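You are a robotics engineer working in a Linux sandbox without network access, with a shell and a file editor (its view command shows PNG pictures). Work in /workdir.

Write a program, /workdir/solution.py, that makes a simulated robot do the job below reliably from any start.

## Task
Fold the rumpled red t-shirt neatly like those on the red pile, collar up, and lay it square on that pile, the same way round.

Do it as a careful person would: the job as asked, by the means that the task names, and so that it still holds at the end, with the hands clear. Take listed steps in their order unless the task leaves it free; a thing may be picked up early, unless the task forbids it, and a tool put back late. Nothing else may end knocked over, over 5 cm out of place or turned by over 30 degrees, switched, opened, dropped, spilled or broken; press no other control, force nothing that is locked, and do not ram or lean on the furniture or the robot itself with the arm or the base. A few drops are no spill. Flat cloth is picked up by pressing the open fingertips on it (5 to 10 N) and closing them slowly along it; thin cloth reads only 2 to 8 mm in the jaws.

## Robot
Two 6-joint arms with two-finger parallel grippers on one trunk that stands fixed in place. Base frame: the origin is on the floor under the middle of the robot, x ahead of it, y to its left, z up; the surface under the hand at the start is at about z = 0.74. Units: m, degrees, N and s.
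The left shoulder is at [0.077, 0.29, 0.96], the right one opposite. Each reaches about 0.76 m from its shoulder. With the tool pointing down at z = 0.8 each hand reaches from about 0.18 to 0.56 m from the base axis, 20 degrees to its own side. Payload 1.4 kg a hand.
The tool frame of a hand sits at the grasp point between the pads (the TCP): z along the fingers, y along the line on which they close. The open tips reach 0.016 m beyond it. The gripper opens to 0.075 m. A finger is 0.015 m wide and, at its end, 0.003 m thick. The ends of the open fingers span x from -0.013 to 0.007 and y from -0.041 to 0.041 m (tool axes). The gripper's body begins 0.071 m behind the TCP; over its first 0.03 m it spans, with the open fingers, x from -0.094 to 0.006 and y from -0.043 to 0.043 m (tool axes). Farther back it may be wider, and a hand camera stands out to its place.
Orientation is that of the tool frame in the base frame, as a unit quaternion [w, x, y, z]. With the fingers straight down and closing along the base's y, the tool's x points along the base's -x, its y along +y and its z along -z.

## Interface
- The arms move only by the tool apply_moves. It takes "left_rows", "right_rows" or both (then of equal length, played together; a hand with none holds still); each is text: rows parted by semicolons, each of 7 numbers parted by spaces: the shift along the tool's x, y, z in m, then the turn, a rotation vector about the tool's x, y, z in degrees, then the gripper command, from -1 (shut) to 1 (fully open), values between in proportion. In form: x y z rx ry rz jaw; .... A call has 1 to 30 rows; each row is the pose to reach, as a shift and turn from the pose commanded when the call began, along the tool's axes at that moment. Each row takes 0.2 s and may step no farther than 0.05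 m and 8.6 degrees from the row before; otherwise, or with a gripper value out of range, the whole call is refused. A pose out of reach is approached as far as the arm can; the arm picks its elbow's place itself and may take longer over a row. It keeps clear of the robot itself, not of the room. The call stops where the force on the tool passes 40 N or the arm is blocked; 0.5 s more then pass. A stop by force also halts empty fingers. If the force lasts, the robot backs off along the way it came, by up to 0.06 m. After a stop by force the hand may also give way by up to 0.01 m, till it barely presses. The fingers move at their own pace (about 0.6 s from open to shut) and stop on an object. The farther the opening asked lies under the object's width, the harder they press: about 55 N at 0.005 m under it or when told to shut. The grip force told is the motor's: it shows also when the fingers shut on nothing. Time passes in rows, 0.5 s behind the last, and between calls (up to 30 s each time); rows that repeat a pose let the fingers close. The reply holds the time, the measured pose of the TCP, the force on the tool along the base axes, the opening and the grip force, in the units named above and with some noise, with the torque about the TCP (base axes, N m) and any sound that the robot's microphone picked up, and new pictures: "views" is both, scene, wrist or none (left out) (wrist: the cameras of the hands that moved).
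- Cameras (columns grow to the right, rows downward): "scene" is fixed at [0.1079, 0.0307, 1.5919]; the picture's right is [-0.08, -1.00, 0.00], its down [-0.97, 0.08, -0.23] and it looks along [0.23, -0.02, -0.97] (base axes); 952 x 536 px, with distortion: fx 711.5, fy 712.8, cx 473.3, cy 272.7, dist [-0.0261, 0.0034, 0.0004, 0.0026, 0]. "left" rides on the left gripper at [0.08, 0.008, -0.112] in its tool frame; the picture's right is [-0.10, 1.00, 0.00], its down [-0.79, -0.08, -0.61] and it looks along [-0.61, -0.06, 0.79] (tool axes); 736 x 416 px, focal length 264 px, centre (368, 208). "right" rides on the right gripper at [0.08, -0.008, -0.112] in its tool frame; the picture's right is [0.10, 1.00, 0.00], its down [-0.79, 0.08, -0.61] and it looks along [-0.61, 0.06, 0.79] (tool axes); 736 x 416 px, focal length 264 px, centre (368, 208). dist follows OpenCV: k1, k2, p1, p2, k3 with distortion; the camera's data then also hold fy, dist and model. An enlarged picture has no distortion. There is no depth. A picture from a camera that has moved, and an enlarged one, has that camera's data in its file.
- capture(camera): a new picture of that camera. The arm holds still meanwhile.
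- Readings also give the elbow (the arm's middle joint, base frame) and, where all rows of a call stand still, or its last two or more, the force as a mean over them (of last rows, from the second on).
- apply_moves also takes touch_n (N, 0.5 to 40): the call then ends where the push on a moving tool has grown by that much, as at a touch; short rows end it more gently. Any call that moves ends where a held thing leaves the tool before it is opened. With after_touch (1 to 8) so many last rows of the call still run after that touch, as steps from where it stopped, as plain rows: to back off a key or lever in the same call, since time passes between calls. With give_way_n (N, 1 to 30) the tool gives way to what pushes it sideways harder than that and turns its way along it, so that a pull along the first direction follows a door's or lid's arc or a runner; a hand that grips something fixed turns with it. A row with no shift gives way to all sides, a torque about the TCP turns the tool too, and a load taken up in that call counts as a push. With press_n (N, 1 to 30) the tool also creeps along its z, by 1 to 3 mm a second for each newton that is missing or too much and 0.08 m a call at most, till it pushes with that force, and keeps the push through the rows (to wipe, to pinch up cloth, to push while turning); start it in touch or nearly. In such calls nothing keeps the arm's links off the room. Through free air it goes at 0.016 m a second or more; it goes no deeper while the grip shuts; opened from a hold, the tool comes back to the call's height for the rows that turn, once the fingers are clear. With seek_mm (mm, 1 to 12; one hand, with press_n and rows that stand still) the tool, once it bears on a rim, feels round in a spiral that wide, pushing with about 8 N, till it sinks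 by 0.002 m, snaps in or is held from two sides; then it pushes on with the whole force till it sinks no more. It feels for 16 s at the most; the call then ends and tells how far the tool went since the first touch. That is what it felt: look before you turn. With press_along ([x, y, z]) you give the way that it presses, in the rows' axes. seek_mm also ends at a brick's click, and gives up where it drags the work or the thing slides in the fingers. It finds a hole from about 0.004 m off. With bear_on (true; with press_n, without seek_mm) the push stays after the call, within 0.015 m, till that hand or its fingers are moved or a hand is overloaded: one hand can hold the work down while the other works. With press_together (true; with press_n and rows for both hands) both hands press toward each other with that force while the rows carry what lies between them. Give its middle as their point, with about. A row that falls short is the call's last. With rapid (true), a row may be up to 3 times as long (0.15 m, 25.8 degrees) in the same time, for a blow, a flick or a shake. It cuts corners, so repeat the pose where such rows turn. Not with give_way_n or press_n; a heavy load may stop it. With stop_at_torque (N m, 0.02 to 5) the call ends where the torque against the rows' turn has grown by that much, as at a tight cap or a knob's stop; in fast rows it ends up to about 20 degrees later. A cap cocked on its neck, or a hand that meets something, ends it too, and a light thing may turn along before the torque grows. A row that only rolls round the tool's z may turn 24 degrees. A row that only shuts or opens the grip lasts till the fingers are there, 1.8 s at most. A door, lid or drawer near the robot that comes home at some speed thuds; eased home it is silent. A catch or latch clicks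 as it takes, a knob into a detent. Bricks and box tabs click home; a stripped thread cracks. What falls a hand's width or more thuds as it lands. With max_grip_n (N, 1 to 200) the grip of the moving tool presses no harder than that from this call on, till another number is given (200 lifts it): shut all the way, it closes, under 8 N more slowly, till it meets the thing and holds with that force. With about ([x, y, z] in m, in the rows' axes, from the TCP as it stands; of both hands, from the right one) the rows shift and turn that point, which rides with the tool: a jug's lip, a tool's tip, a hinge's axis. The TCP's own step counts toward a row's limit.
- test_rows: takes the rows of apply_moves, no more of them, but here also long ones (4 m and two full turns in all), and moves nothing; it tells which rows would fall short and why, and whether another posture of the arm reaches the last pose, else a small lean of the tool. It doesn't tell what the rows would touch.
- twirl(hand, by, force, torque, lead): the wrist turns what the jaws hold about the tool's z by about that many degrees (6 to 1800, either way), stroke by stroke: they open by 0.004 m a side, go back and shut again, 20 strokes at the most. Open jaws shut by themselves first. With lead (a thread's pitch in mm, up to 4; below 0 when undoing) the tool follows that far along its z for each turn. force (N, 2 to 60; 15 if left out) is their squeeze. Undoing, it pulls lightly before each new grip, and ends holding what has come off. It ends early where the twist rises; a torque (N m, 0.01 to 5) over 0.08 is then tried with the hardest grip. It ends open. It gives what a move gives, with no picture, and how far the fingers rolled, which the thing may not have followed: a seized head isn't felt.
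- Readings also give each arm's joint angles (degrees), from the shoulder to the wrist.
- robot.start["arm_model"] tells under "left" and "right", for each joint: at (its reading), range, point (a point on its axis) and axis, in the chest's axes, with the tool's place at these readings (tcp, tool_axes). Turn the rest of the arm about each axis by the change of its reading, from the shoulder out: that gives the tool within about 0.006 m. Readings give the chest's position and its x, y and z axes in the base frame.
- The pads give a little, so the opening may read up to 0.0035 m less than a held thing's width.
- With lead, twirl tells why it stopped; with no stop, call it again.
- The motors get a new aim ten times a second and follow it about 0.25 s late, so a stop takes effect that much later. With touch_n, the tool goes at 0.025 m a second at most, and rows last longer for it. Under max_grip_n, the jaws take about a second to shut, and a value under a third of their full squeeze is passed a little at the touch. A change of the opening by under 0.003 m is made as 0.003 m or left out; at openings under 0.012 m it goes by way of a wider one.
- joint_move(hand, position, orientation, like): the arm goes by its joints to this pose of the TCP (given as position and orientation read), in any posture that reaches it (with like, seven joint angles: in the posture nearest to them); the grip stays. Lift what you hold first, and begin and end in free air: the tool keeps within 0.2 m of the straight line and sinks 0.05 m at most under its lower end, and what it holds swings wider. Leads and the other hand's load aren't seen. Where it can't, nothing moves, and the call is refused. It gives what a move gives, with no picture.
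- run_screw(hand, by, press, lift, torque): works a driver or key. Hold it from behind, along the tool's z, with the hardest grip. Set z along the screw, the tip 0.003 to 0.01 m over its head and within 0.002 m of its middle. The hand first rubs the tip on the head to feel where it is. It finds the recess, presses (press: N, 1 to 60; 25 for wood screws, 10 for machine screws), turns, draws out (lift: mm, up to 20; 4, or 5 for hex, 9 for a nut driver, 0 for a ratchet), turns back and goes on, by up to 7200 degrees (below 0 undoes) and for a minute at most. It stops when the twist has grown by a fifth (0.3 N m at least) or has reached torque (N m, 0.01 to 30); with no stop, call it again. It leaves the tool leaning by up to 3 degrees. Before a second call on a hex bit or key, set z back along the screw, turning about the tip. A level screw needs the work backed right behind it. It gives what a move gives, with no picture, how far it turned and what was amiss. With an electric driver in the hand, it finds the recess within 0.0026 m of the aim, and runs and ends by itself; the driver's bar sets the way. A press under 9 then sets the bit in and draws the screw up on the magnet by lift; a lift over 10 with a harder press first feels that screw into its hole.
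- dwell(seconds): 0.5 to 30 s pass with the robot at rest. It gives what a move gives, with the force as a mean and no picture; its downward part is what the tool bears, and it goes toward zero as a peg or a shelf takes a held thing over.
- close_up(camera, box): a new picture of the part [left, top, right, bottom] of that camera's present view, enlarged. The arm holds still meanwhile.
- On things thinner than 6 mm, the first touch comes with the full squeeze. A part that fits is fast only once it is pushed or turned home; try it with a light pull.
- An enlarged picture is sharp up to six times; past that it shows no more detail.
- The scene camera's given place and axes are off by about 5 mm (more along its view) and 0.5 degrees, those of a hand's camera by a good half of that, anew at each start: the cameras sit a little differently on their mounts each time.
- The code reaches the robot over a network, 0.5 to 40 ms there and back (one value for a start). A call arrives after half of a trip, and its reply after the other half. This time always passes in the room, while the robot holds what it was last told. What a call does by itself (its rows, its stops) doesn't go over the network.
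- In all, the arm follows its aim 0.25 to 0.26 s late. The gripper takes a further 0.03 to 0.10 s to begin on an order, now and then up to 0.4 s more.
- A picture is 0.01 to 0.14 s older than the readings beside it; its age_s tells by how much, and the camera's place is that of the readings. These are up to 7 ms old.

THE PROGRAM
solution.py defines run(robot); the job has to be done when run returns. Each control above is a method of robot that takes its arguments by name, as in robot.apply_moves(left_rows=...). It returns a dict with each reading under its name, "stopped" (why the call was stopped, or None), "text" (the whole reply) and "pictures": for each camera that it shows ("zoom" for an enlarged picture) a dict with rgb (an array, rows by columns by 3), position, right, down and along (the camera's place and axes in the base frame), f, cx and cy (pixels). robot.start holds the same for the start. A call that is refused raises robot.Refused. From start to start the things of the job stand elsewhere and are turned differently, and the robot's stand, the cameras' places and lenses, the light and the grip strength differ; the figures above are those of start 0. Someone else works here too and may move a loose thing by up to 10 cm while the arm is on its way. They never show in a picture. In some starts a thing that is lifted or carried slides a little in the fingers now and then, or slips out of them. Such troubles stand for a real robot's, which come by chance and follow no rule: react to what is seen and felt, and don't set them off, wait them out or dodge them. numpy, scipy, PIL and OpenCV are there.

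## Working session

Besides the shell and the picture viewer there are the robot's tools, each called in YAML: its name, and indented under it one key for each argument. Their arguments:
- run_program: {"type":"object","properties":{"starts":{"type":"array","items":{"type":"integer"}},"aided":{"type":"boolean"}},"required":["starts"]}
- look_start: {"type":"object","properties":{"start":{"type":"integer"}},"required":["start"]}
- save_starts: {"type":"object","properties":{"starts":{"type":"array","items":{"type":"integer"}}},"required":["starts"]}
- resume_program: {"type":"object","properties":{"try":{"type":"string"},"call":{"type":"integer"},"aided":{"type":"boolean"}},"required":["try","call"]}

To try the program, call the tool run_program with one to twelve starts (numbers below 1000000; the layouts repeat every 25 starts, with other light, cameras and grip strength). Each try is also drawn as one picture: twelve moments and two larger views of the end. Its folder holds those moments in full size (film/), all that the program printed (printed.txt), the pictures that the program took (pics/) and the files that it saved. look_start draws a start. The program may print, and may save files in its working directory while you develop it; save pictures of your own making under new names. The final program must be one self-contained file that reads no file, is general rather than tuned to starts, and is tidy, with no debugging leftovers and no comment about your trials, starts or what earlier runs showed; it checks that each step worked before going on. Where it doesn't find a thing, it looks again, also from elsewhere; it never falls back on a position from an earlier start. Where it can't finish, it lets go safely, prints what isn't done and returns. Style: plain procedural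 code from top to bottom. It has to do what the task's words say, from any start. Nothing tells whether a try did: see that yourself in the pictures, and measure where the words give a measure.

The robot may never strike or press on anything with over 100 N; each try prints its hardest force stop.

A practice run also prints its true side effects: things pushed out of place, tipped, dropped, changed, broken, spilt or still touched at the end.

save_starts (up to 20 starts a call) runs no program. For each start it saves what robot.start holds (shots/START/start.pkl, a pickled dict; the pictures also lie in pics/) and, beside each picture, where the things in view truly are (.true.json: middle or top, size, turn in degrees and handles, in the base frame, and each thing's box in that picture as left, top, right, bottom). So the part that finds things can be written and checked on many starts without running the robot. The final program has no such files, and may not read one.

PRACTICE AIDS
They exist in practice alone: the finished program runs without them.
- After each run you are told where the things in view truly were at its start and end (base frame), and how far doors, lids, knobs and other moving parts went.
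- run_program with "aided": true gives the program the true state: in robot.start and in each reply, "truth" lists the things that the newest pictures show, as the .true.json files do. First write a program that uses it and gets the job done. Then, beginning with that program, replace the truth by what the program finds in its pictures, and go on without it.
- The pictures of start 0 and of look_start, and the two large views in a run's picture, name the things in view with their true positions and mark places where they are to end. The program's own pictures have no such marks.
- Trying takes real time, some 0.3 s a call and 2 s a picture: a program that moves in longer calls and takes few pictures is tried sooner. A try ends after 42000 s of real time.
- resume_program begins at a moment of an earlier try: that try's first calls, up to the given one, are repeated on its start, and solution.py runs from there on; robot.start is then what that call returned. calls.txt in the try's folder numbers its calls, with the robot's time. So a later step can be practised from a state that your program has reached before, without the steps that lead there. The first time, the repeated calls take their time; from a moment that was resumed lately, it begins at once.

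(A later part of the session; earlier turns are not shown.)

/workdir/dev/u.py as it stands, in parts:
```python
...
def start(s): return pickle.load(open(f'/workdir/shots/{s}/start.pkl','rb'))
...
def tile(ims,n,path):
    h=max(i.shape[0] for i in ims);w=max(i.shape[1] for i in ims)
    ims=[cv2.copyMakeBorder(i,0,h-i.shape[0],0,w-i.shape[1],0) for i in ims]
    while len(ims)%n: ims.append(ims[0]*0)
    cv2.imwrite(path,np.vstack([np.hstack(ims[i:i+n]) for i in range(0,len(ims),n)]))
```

View /workdir/pics/a.png

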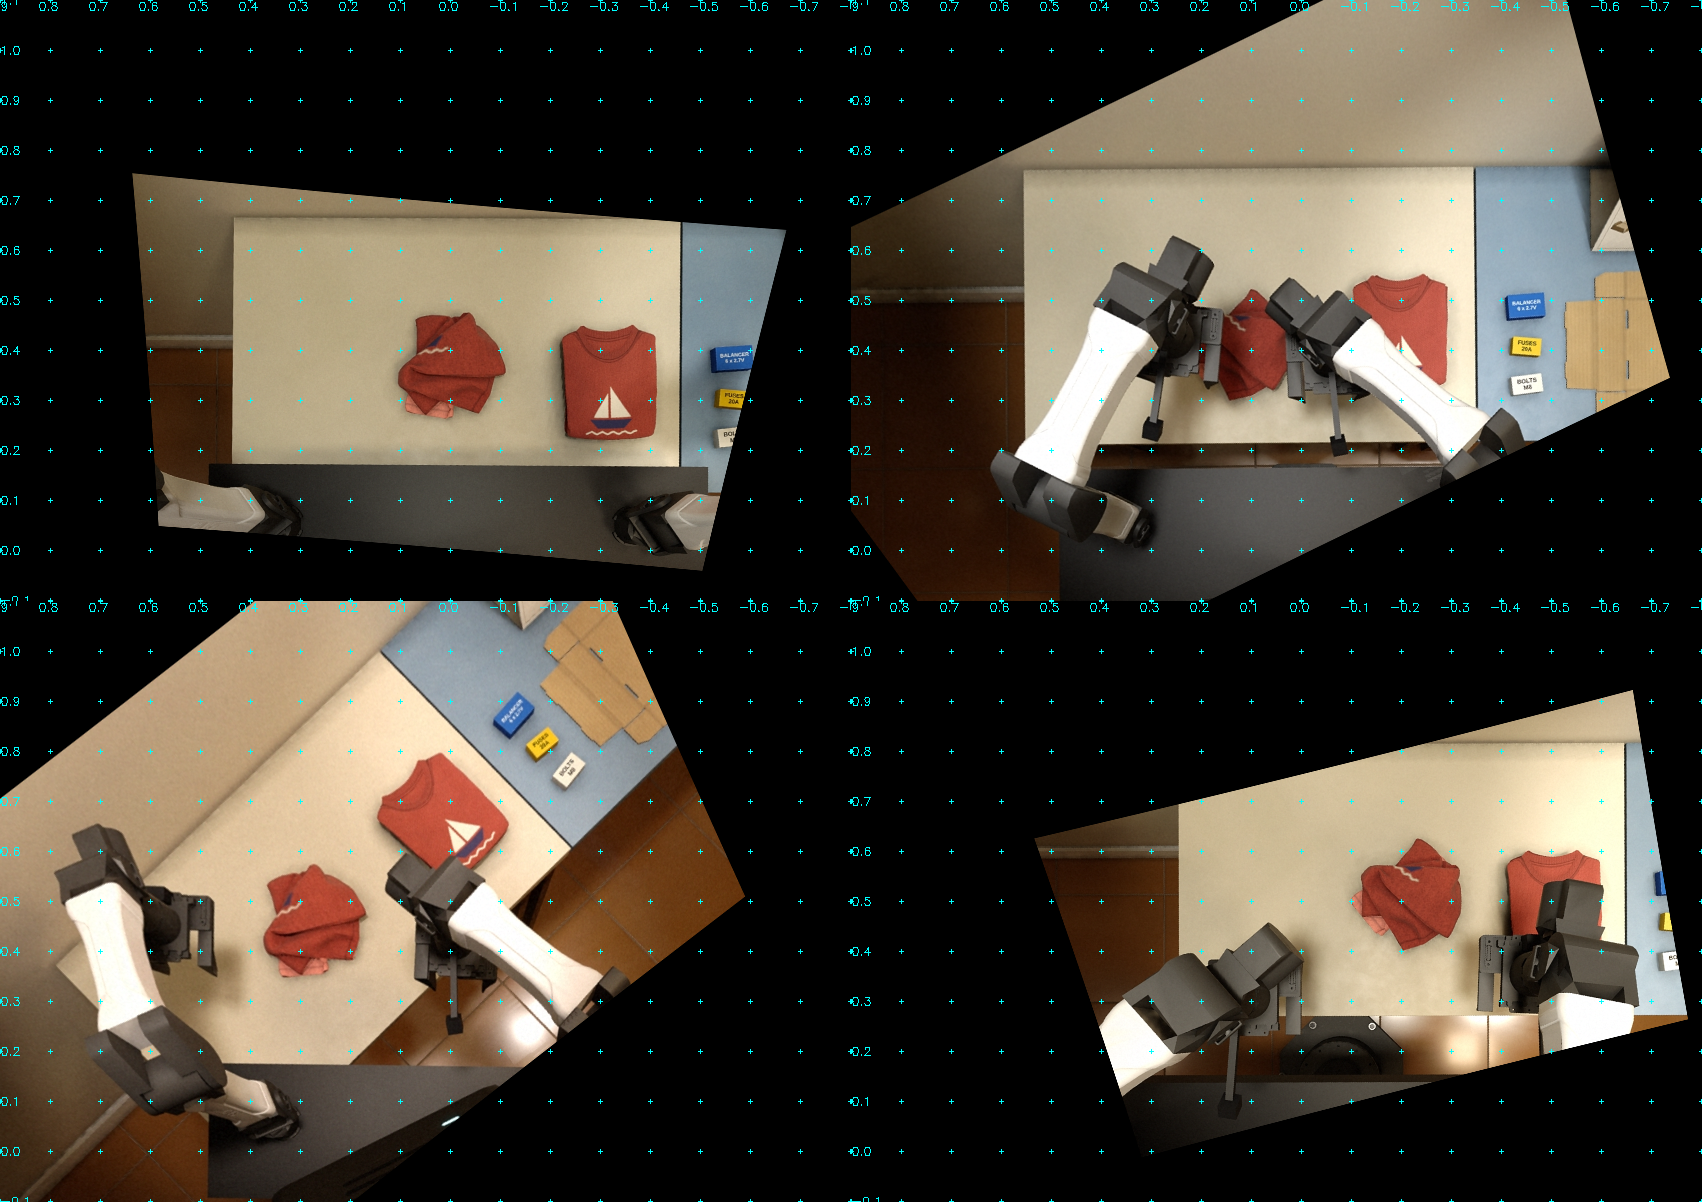

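```bash
cd /workdir; cat > dev/lib.py <<'E'
import numpy as np, time, json, cv2
from scipy.spatial.transform import Rotation as Rot, Slerp
HANDS=('left','right')
BASE={'left':np.array([0.06,0.3,0.96]),'right':np.array([0.06,-0.3,0.96])}
SIDE={'left':1,'right':-1}
TABLE=0.74
S={}
def unit(v):
    v=np.asarray(v,float); return v/(np.linalg.norm(v)+1e-12)
def ik(hand,p,R):
    w=np.asarray(p)-R@np.array([0.044,0,0.1665])-BASE[hand]
    az=np.arctan2(w[1],w[0]); e=np.array([np.cos(az),np.sin(az),0]); n=np.array([-e[1],e[0],0])
    z=R[:,2]; pitch=np.arctan2(z@e,z[2])%(2*np.pi)
    d=np.array([np.sin(pitch),np.cos(pitch)])
    q=np.array([w@e-0.02,w[2]])-0.0738*d; L=np.hypot(*q)
    a,b=0.264,0.2522
    c=np.clip((L*L-a*a-b*b)/(2*a*b),-1,1); el=np.arccos(c)
    j2=np.arctan2(q[0],q[1])-np.arctan2(b*np.sin(el),a+b*np.cos(el))
    j4=el+np.radians(13.76); j5=pitch-j2-j4
    j6=np.arcsin(z@n)
    ax=-(e*np.cos(pitch)-np.array([0,0,1])*np.sin(pitch))
    j7=np.arctan2(-(R[:,1]@ax),-(R[:,0]@ax))
    s=SIDE[hand]
    return np.degrees([-s*az,j2,j4,j5,np.pi/2+s*j6,s*j7]),L
LO=np.array([-148,-88,20,-88,2,-118]);HI=np.array([173,118,175,88,178,118])
def margin(hand,p,R):
    j,L=ik(hand,p,R); return min((j-LO).min(),(HI-j).min(),(0.512-L)*500)
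def ori(yaw=0,tilt=0,toward=None):
    "yaw: heading of -x tool; tilt: lean of fingertips toward heading 'toward'"
    if toward is None: toward=yaw
    t=np.radians(toward)
    return (Rot.from_rotvec(np.radians(tilt)*np.array([np.sin(t),-np.cos(t),0]))*Rot.from_euler('z',yaw,degrees=True)).as_matrix()@np.diag([-1.,1,-1])
def meas(r,h):
    q=r[h+'_orientation']; return np.array(r[h+'_position']),Rot.from_quat([q[1],q[2],q[3],q[0]]).as_matrix()
def init(robot):
    S['robot']=robot; S['r']=robot.start; S['t0']=time.time()
    if 'left_position' not in S['r']: S['r']=robot.dwell(seconds=0.5)
    for h in HANDS:
        w=S['r'][h+'_width']
        S[h]=[*meas(S['r'],h), -1 if S['r'][h+'_grasp_force']>5 else w/0.0375-1]
def sync(h): S[h][:2]=meas(S['r'],h)
def log(tag=''):
    r=S['r']; s=f"[{time.time()-S['t0']:.0f}] t={r['time_s']} {tag} "
    for h in HANDS:
        p,R=meas(r,h)
        s+=f"| {h[0]} {p.round(3)} e={((p-S[h][0])*1000).round()} {np.degrees(Rot.from_matrix(R@S[h][1].T).magnitude()):.1f} F={r[h+'_contact_force']} w={r[h+'_width']} "
    print(s, r['stopped'] or '')
def truth(r=None):
    for t in (r or S['r']).get('truth',[]):
        if t['name']=='red t-shirt': print('   truth',{k:t[k] for k in ('own_corners','neck','lies_open','top_z') if k in t}); return t
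def play(paths,**kw):
    n=len(next(iter(paths.values())))
    for i in range(0,n,30):
        a={}
        for h,P in paths.items():
            p0,R0,_=S[h]
            a[h+'_rows']=';'.join(' '.join(f'{v:.5f}' for v in [*(R0.T@(p-p0)),*np.degrees(Rot.from_matrix(R0.T@R).as_rotvec()),j]) for p,R,j in P[i:i+30])
        r=S['r']=S['robot'].apply_moves(**a,**kw)
        for h,P in paths.items(): S[h]=list(P[i:i+30][-1])
        log(str(kw) if kw else '')
        extra=[l for l in r['text'].split('\n') if not l.startswith(('time_s','left_','right_','chest','left joints','right joints'))]
        if extra: print('     ',extra)
        if r['stopped'] or 'press_n' in kw:
            for h in paths: sync(h)
        if r['stopped']: break
    return r
def seg(cur,tg,step=0.04,n=None,turn=8):
    tg={h:[np.array(t[0],float) if t[0] is not None else cur[h][0], t[1] if len(t)>1 and t[1] is not None else cur[h][1], t[2] if len(t)>2 and t[2] is not None else cur[h][2]] for h,t in tg.items()}
    N=n or 1
    for h,t in tg.items():
        N=max(N,int(np.ceil(np.linalg.norm(t[0]-cur[h][0])/step)),int(np.ceil(np.degrees(Rot.from_matrix(cur[h][1].T@t[1]).magnitude())/turn)))
        if margin(h,t[0],t[1])<0: print('   !! reach',h,t[0],ik(h,t[0],t[1]))
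    out={}
    for h,t in tg.items():
        p0,R0,j0=cur[h]; rv=Rot.from_matrix(R0.T@t[1]).as_rotvec()
        out[h]=[(p0+(t[0]-p0)*k/N,R0@Rot.from_rotvec(rv*k/N).as_matrix(),j0+(t[2]-j0)*k/N) for k in range(1,N+1)]
    return out
def go(*legs,**kw):
    "each leg: dict(left=(p,R,jaw),right=...,step=,n=)"
    hs=[h for h in HANDS if any(h in l for l in legs)]
    cur={h:S[h] for h in hs}; paths={h:[] for h in hs}
    for l in legs:
        o=seg(cur,{h:l.get(h,(None,)) for h in hs},l.get('step',0.045),l.get('n'),l.get('turn',8))
        for h in hs: paths[h]+=o[h]; cur[h]=o[h][-1]
    return play(paths,**kw)
def jaw(w): return w/0.0375-1
PARK={'left':([0.2,0.56,1.0],ori(30)),'right':([0.2,-0.56,1.0],ori(-30))}
def park(*hs): go({h:PARK[h] for h in hs or HANDS})
def snap(c='scene'):
    r=S['robot'].capture(camera=c); truth(r); return r['pictures'][c]
E
python3 - <<'E'
import sys; sys.path.insert(0,'/workdir/dev')
from u import *; from lib import *
for s in (0,3,14):
    d=start(s)
    for h in HANDS: print(ik(h,*meas(d,h))[0].round(1),d[h+'_joint angles'])
for z in (0.755,0.8,0.9,1.0,1.1,1.2,1.3,1.4):
    print(z,end=': ')
    for tilt in (-30,-15,0,15,30,45,60,75,90):
        rs=[r for r in np.arange(0.05,0.85,0.01) if margin('right',BASE['right']*[1,1,0]+[r,0,z],ori(0,tilt))>1]
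        print(f'{tilt}:',f'{min(rs):.2f}-{max(rs):.2f}' if rs else '---------',end='  ')
    print()
E
cat > solution.py <<'E'
import sys; sys.path.insert(0,'/workdir/dev')
from lib import *
def run(robot):
    init(robot)
    go(dict(left=PARK['left'],right=([0.30,-0.045,0.85],ori(45),jaw(0.04))),dict(right=([0.30,-0.045,0.775],)))
    go(dict(right=([0.30,-0.045,0.765],),n=2))
    go(dict(right=([0.30,-0.045,0.758],),n=2))
    go(dict(right=([0.30,-0.045,0.752],),n=2))
    go(dict(right=([0.30,-0.045,0.746],),n=2))
    snap('right')
    go(dict(right=(None,),n=4),dict(right=(None,None,-1),n=6),press_n=7)
    snap('right')
    go(dict(right=([0.30,-0.045,0.9],)))
    snap('right');snap()
    go(dict(right=([0.40,0.0,1.35],ori(45,80))))
    snap('right');snap()
    go(dict(left=([0.3,0.35,1.05],ori(-70,50))))
    snap('left')
E
```

```text
[29.6 13.1 91.6 75.  89.8 29.3] [29.6, 13.2, 0.0, 91.5, 75.1, 89.8, 29.4]
[32.  17.5 86.  76.2 89.8 32.1] [32.0, 17.5, 0.0, 86.0, 76.3, 89.7, 32.1]
[48.8 26.8 72.9 80.1 90.2 48.7] [48.9, 26.8, 0.0, 73.0, 80.0, 90.2, 48.7]
[-11.2   4.1 102.1  73.7  89.8 -11.3] [-11.1, 4.0, 0.0, 102.1, 73.7, 89.8, -11.2]
[-22.8   7.3  98.5  74.2  90.1 -22.5] [-22.8, 7.3, 0.0, 98.6, 74.2, 90.1, -22.4]
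[49.5 28.  71.2 80.5 89.6 49.4] [49.4, 28.0, 0.0, 71.3, 80.5, 89.6, 49.3]
0.755: -30: 0.05-0.35  -15: 0.05-0.42  0: 0.06-0.48  15: 0.13-0.54  30: 0.19-0.61  45: 0.25-0.66  60: 0.33-0.71  75: 0.47-0.74  90: 0.59-0.74  
0.8: -30: 0.05-0.34  -15: 0.05-0.41  0: 0.05-0.47  15: 0.08-0.54  30: 0.16-0.60  45: 0.24-0.66  60: 0.30-0.71  75: 0.43-0.74  90: 0.57-0.75  
0.9: -30: 0.05-0.26  -15: 0.05-0.36  0: 0.05-0.45  15: 0.05-0.51  30: 0.05-0.58  45: 0.12-0.64  60: 0.19-0.70  75: 0.32-0.74  90: 0.48-0.77  
1.0: -30: ---------  -15: ---------  0: 0.11-0.34  15: 0.07-0.46  30: 0.06-0.53  45: 0.09-0.60  60: 0.13-0.67  75: 0.20-0.72  90: 0.30-0.76  
1.1: -30: ---------  -15: ---------  0: ---------  15: ---------  30: 0.13-0.45  45: 0.09-0.53  60: 0.13-0.61  75: 0.15-0.68  90: 0.19-0.73  
1.2: -30: ---------  -15: ---------  0: ---------  15: ---------  30: ---------  45: 0.18-0.41  60: 0.13-0.52  75: 0.15-0.61  90: 0.17-0.68  
1.3: -30: ---------  -15: ---------  0: ---------  15: ---------  30: ---------  45: ---------  60: 0.25-0.31  75: 0.15-0.49  90: 0.17-0.59  
1.4: -30: ---------  -15: ---------  0: ---------  15: ---------  30: ---------  45: ---------  60: ---------  75: ---------  90: 0.17-0.42  
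```

run_program:
  starts: [0]
  aided: true

```text
start 0: the program ran to its end; ended at 21 s after 16 calls; force stops 0; side effects: tee is still touched; picture: runs/005_start0/film.png
truly, at the start (base frame, m): red t-shirt middle [0.372, 0.009, 0.762], its own corners (two of the hem, then the upper outer ends) [[0.334, -0.031, 0.743], [0.374, 0.016, 0.742], [0.426, -0.036, 0.741], [0.289, 0.1, 0.741]], the middle of its top edge [0.402, 0.059, 0.742], 22% lying open; folded red t-shirt middle [0.333, -0.297, 0.771], turned -89.0 degrees; folded red t-shirt middle [0.344, -0.304, 0.75], turned -91.0 degrees
truly, at the end (base frame, m): red t-shirt middle [0.425, 0.034, 1.158], its own corners (two of the hem, then the upper outer ends) [[0.411, 0.009, 1.297], [0.428, -0.047, 1.252], [0.498, -0.015, 1.005], [0.384, -0.015, 1.015]], the middle of its top edge [0.407, 0.041, 0.986], 11% lying open
-0.4, 26.2] w=0.0399  
   truth {'own_corners': [[0.334, -0.033, 0.741], [0.374, 0.016, 0.742], [0.426, -0.037, 0.741], [0.289, 0.1, 0.741]], 'neck': [0.402, 0.058, 0.742], 'lies_open': 0.22, 'top_z': 0.806}
[206] t=14.6 {'press_n': 7} | l [0.197 0.564 0.999] e=[-3.  4. -1.] 0.5 F=[-0.5, -1.3, -0.5] w=0.075 | r [ 0.299 -0.046  0.761] e=[-1. -1. 15.] 0.4 F=[1.3, 1.1, 9.2] w=0.0049  
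   truth {'own_corners': [[0.335, -0.029, 0.742], [0.374, 0.016, 0.742], [0.425, -0.038, 0.741], [0.286, 0.098, 0.741]], 'neck': [0.403, 0.058, 0.742], 'lies_open': 0.21, 'top_z': 0.807}
[225] t=15.9  | l [0.197 0.564 0.999] e=[-3.  4. -1.] 0.5 F=[-0.2, -1.3, -0.8] w=0.075 | r [ 0.301 -0.047  0.894] e=[ 1. -2. -6.] 0.3 F=[4.5, 3.6, -1.3] w=0.0049  
   truth {'own_corners': [[0.299, -0.047, 0.82], [0.311, -0.042, 0.742], [0.425, -0.038, 0.741], [0.286, 0.098, 0.741]], 'neck': [0.402, 0.057, 0.743], 'lies_open': 0.2, 'top_z': 0.896}
   truth {'own_corners': [[0.299, -0.047, 0.82], [0.311, -0.042, 0.742], [0.425, -0.038, 0.741], [0.286, 0.098, 0.741]], 'neck': [0.402, 0.057, 0.743], 'lies_open': 0.2, 'top_z': 0.896}
   !! reach right [0.4  0.   1.35] (array([39.54567563, 23.32844478, 13.76      , 62.95611409, 84.62878457,
       -0.94991791]), np.float64(0.5174143964682673))
[260] t=18.7  | l [0.197 0.564 0.999] e=[-3.  4. -1.] 0.4 F=[-1.4, -0.2, -0.9] w=0.075 | r [ 0.398 -0.002  1.343] e=[-2. -2. -7.] 0.8 F=[-2.7, -1.1, -3.5] w=0.0047  
   truth {'own_corners': [[0.411, 0.01, 1.297], [0.425, -0.046, 1.249], [0.493, -0.016, 1.005], [0.396, -0.013, 1.014]], 'neck': [0.412, 0.047, 0.985], 'lies_open': 0.11, 'top_z': 1.367}
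   truth {'own_corners': [[0.411, 0.01, 1.297], [0.424, -0.046, 1.249], [0.494, -0.015, 1.005], [0.395, -0.012, 1.014]], 'neck': [0.413, 0.046, 0.985], 'lies_open': 0.11, 'top_z': 1.367}
   !! reach left [0.3  0.35 1.05] (array([ -34.81294787,    0.66365592,   94.58116172,  101.70057247,
         42.21868964, -112.36305474]), np.float64(0.39311871470311915))
[293] t=21.0  | l [0.255 0.446 1.027] e=[-45.  96. -23.] 49.8 F=[-0.3, 0.5, -0.5] w=0.075 | r [ 0.398 -0.002  1.344] e=[-2. -2. -6.] 0.7 F=[-2.6, -1.1, -4.0] w=0.0047  
      ['left hand out of reach, approached as far as the arm can: row 8 (row 8: joint 4 at its end (1 is at the shoulder); short by 0.006 m and 3.0 degrees)']
   truth {'own_corners': [[0.411, 0.009, 1.297], [0.428, -0.047, 1.252], [0.498, -0.015, 1.005], [0.384, -0.015, 1.015]], 'neck': [0.407, 0.041, 0.986], 'lies_open': 0.11, 'top_z': 1.367}
```

```bash
cd /workdir; grep -v truth runs/005_start0/printed.txt | cut -c1-220; cat > dev/sheet.py <<'E'
import sys; sys.path.insert(0,'/workdir/dev')
from u import *
# sheet.py run [pattern] [cols] [width] [first] [last]
run=glob.glob(f'/workdir/runs/{sys.argv[1]}*')[0]
pat=sys.argv[2] if len(sys.argv)>2 else '*'
n=int(sys.argv[3]) if len(sys.argv)>3 else 3
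W=int(sys.argv[4]) if len(sys.argv)>4 else 600
fs=sorted(glob.glob(f'{run}/pics/*{pat}.png'))
lo=int(sys.argv[5]) if len(sys.argv)>5 else 1
hi=int(sys.argv[6]) if len(sys.argv)>6 else 9999
ims=[]
for f in fs:
    if not lo<=int(os.path.basename(f)[:3])<=hi: continue
    im=cv2.imread(f); im=cv2.resize(im,(W,int(W*im.shape[0]/im.shape[1])),interpolation=cv2.INTER_AREA)
    cv2.putText(im,os.path.basename(f)[:-4],(5,18),0,0.6,(0,255,0),2); ims.append(im)
tile(ims,n,'/workdir/pics/a.png')
E
python3 dev/sheet.py 005
```

```text
[10] t=3.0  | l [0.197 0.564 0.999] e=[-3.  4. -1.] 0.5 F=[-1.3, -2.3, -1.4] w=0.075 | r [ 0.302 -0.043  0.775] e=[ 2.  2. -0.] 0.3 F=[-1.6, 0.1, 3.4] w=0.0401  
[24] t=3.9  | l [0.197 0.564 0.999] e=[-3.  4. -1.] 0.5 F=[-1.0, -2.6, -1.2] w=0.075 | r [ 0.301 -0.044  0.766] e=[1. 1. 1.] 0.5 F=[-1.5, -1.6, 3.2] w=0.0401  
[38] t=4.8  | l [0.197 0.564 0.999] e=[-3.  4. -1.] 0.5 F=[-1.2, -2.5, -1.7] w=0.075 | r [ 0.299 -0.044  0.762] e=[-1.  1.  4.] 0.4 F=[-0.5, 1.0, 7.8] w=0.0401  
[54] t=5.8  | l [0.197 0.564 0.999] e=[-3.  4. -1.] 0.5 F=[-2.8, -1.5, -1.3] w=0.075 | r [ 0.299 -0.044  0.76 ] e=[-1.  1.  8.] 0.4 F=[2.6, 1.7, 16.8] w=0.0401  
[71] t=6.7  | l [0.197 0.564 0.999] e=[-3.  4. -1.] 0.5 F=[-1.2, -1.6, -0.9] w=0.075 | r [ 0.298 -0.046  0.758] e=[-2. -1. 12.] 0.7 F=[0.8, -0.4, 26.2] w=0.0399  
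[206] t=14.6 {'press_n': 7} | l [0.197 0.564 0.999] e=[-3.  4. -1.] 0.5 F=[-0.5, -1.3, -0.5] w=0.075 | r [ 0.299 -0.046  0.761] e=[-1. -1. 15.] 0.4 F=[1.3, 1.1, 9.2] w=0.0049  
[225] t=15.9  | l [0.197 0.564 0.999] e=[-3.  4. -1.] 0.5 F=[-0.2, -1.3, -0.8] w=0.075 | r [ 0.301 -0.047  0.894] e=[ 1. -2. -6.] 0.3 F=[4.5, 3.6, -1.3] w=0.0049  
   !! reach right [0.4  0.   1.35] (array([39.54567563, 23.32844478, 13.76      , 62.95611409, 84.62878457,
       -0.94991791]), np.float64(0.5174143964682673))
[260] t=18.7  | l [0.197 0.564 0.999] e=[-3.  4. -1.] 0.4 F=[-1.4, -0.2, -0.9] w=0.075 | r [ 0.398 -0.002  1.343] e=[-2. -2. -7.] 0.8 F=[-2.7, -1.1, -3.5] w=0.0047  
   !! reach left [0.3  0.35 1.05] (array([ -34.81294787,    0.66365592,   94.58116172,  101.70057247,
         42.21868964, -112.36305474]), np.float64(0.39311871470311915))
[293] t=21.0  | l [0.255 0.446 1.027] e=[-45.  96. -23.] 49.8 F=[-0.3, 0.5, -0.5] w=0.075 | r [ 0.398 -0.002  1.344] e=[-2. -2. -6.] 0.7 F=[-2.6, -1.1, -4.0] w=0.0047  
      ['left hand out of reach, approached as far as the arm can: row 8 (row 8: joint 4 at its end (1 is at the shoulder); short by 0.006 m and 3.0 degrees)']
```

View /workdir/pics/a.png

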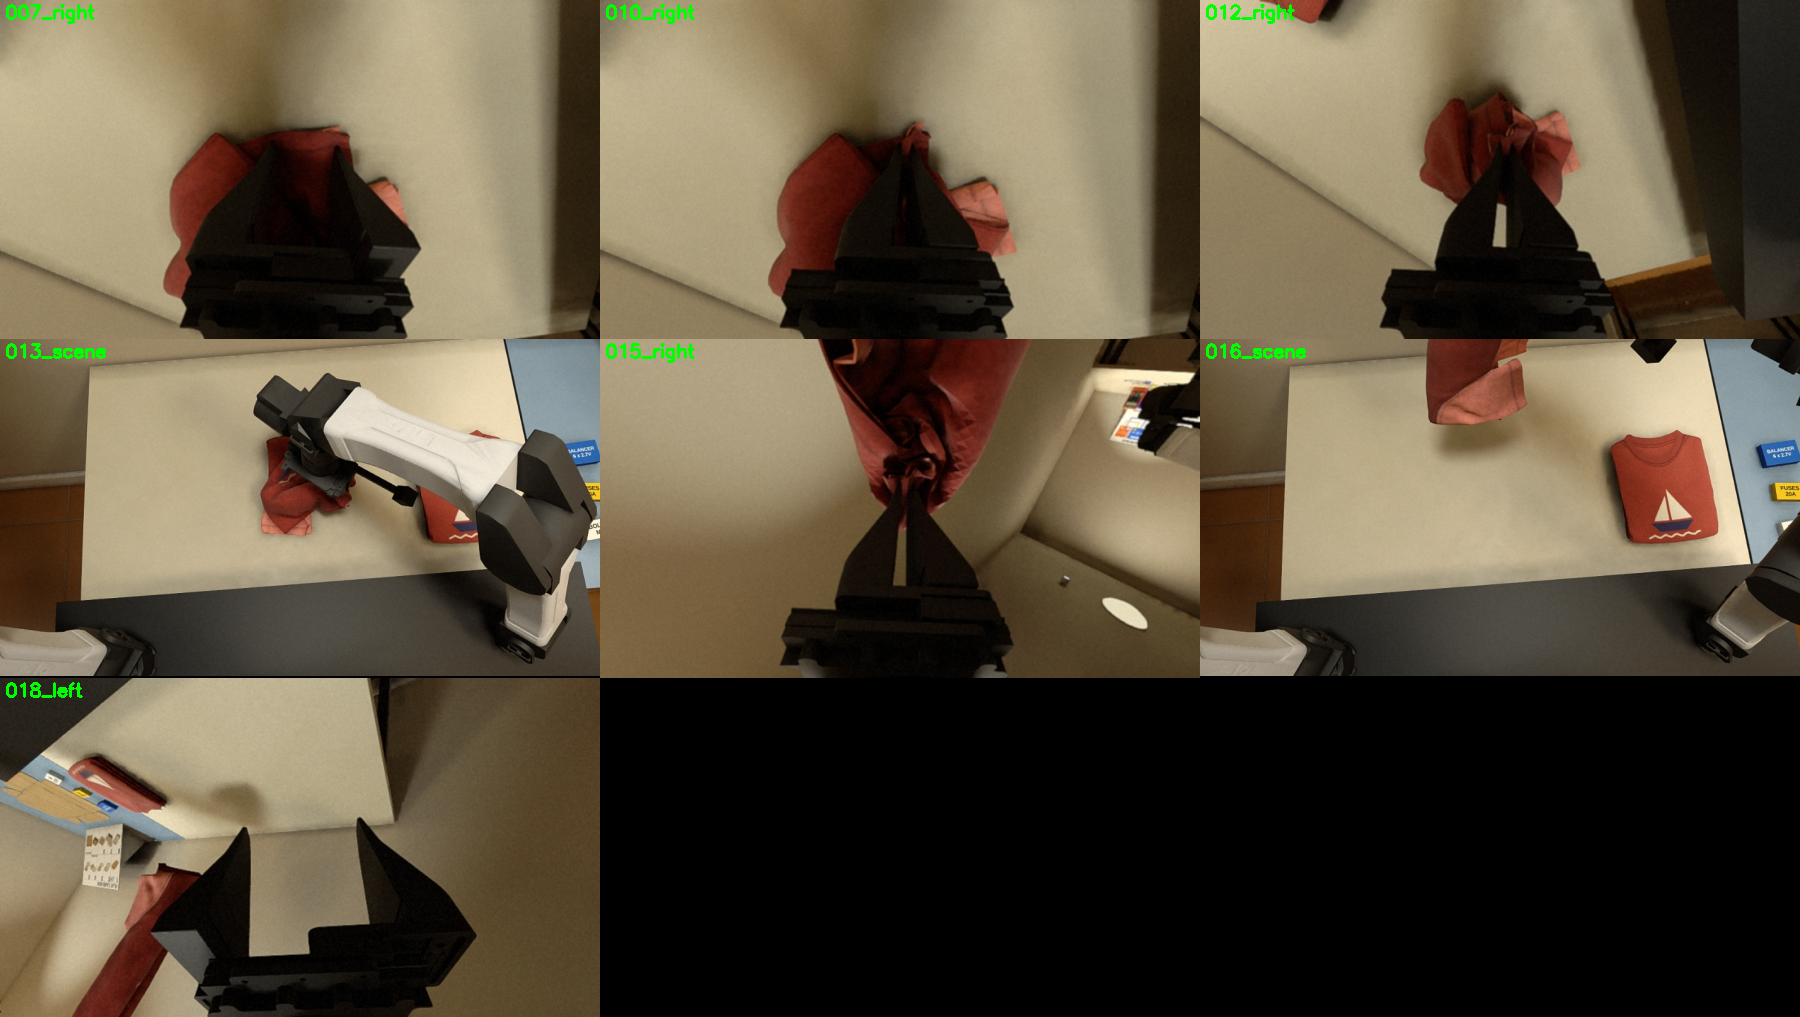

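```bash
cd /workdir; python3 - <<'E'
import sys; sys.path.insert(0,'/workdir/dev')
from u import *
R='runs/005_start0/pics/'
a=cv2.imread(R+'016_scene.png')[0:170,330:560]; b=cv2.imread(R+'018_left.png')[200:416,80:300]; c=cv2.imread(R+'012_right.png')[90:260,250:480]; d=cv2.imread(R+'010_right.png')[120:290,280:520]
tile([cv2.resize(i,None,fx=3,fy=3,interpolation=cv2.INTER_CUBIC) for i in (a,b,c,d)],2,'pics/a.png')
E
cat runs/005_start0/calls.txt
```

```text
1 3.0 s apply_moves
2 3.9 s apply_moves
3 4.8 s apply_moves
4 5.8 s apply_moves
5 6.7 s apply_moves
6 6.7 s capture
7 14.6 s apply_moves
8 14.6 s capture
9 15.9 s apply_moves
10 15.9 s capture
11 16.0 s capture
12 18.7 s apply_moves
13 18.7 s capture
14 18.7 s capture
15 21.0 s apply_moves
16 21.0 s capture
```

View /workdir/pics/a.png

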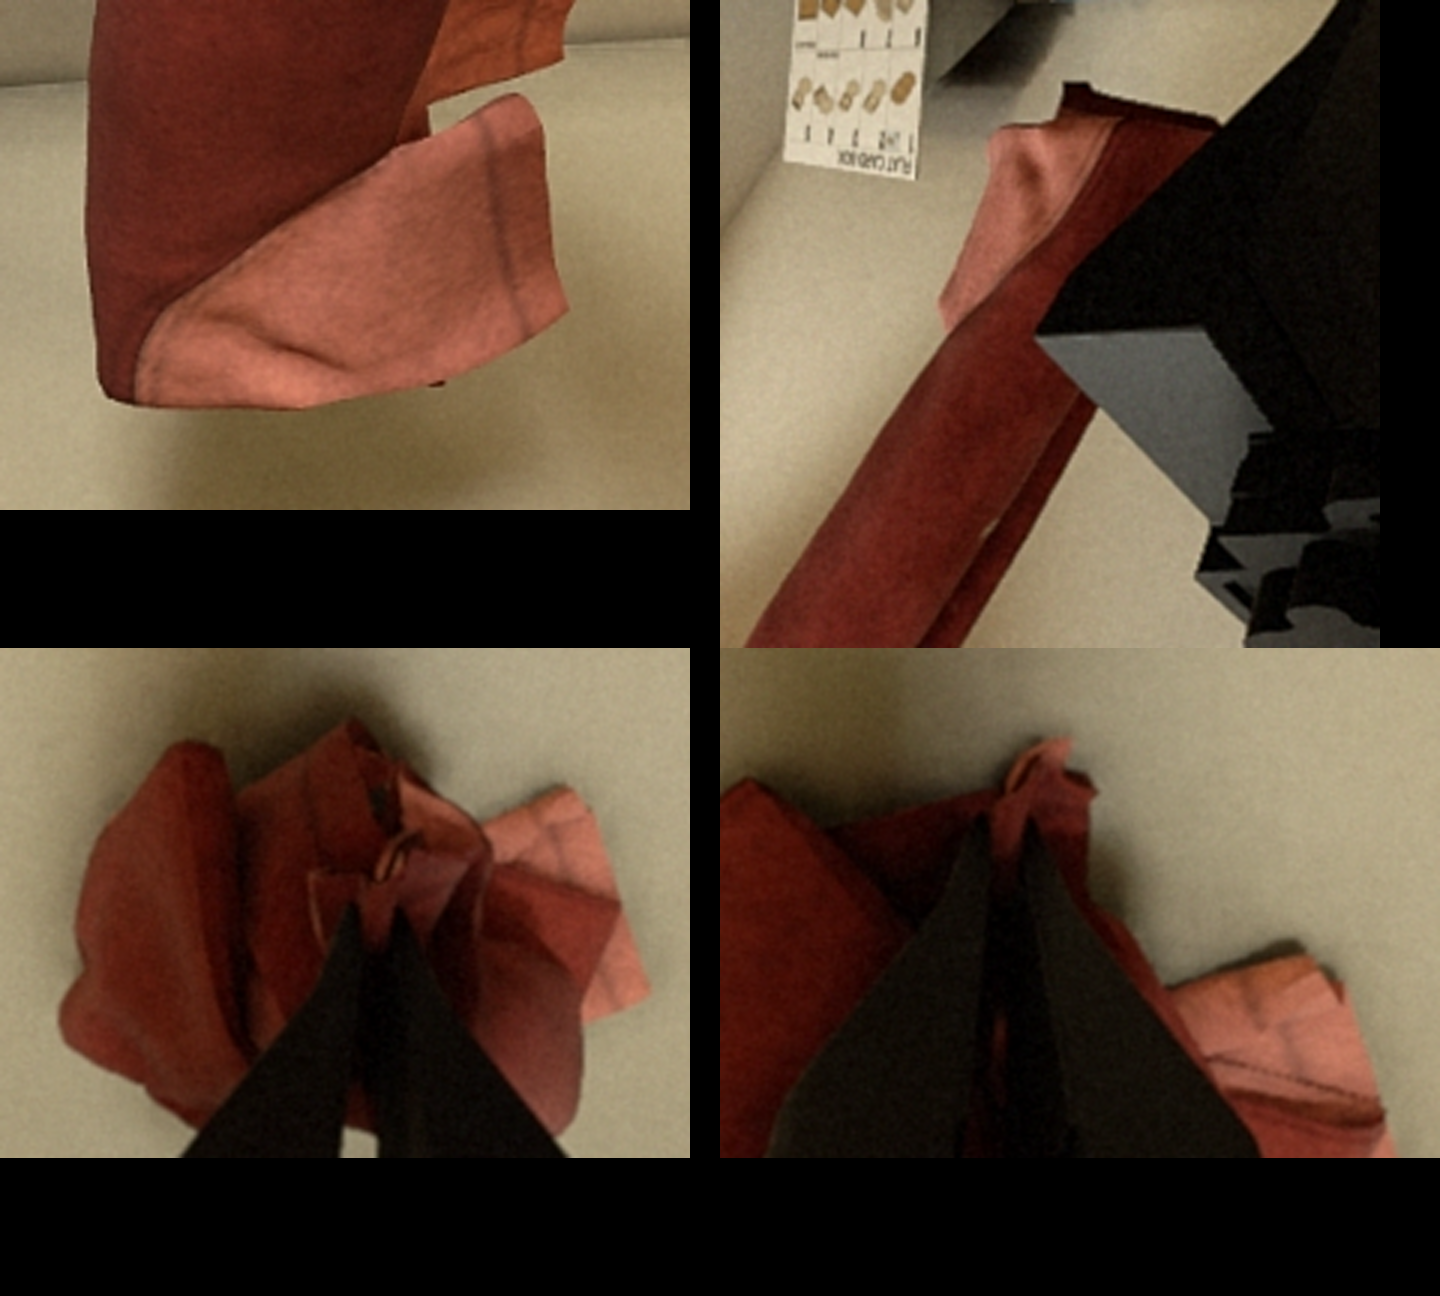

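```bash
cd /workdir; cat >> dev/lib.py <<'E'
import os,re
def which(): return int(re.search(r'start(\d+)',os.getcwd()).group(1))
def pinch(tg,w=0.03,z0=0.758,rows=3,want=0.005):
    "tg: hand->(xy,R); assumes above"
    go({h:([*xy,0.80],R,jaw(w)) for h,(xy,R) in tg.items()},{h:([*xy,0.77],) for h,(xy,R) in tg.items()},{h:([*xy,z0],) for h,(xy,R) in tg.items()})
    for k in range(3):
        e={h:meas(S['r'],h)[0][2]-S[h][0][2] for h in tg}
        leg={h:(S[h][0]+[0,0,e[h]-want],) for h in tg}
        if min(e.values())>0.002: break
        go(leg)
    go(leg,dict({h:(None,None,-1) for h in tg},n=rows),dict({h:(None,) for h in tg},n=1))
E
cat > solution.py <<'E'
import sys; sys.path.insert(0,'/workdir/dev')
from lib import *
def run(robot):
    init(robot); v=which()//25
    print('wall',time.time())
    xy,yaw,w=[((0.283,0.085),-20,0.03),((0.28,0.025),-20,0.03),((0.285,0.08),-80,0.03),((0.29,0.06),-20,0.05),((0.283,0.085),-20,0.02),((0.28,0.025),-20,0.04)][v]
    go(dict(right=PARK['right'],left=([*xy,0.85],ori(yaw),jaw(w))))
    pinch(dict(left=(xy,ori(yaw))),w)
    snap('left')
    if v%2==0:
        go(dict(left=([*xy,0.85],)),dict(left=([0.40,-0.05,1.28],ori(-45,85))),dict(left=(None,),n=2),dict(left=([0.40,-0.08,1.22],ori(-45,75))),dict(left=([0.38,0.15,0.92],ori(-20,20))),dict(left=([0.36,0.38,0.80],ori(0,0))))
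    else:
        go(dict(left=([*xy,0.85],)),dict(left=([0.35,0.15,1.0],ori(-20,20))),dict(left=([0.36,0.40,0.85],ori(0,0))))
    snap()
    print('wall',time.time())
E
```

```text
(no output)
```

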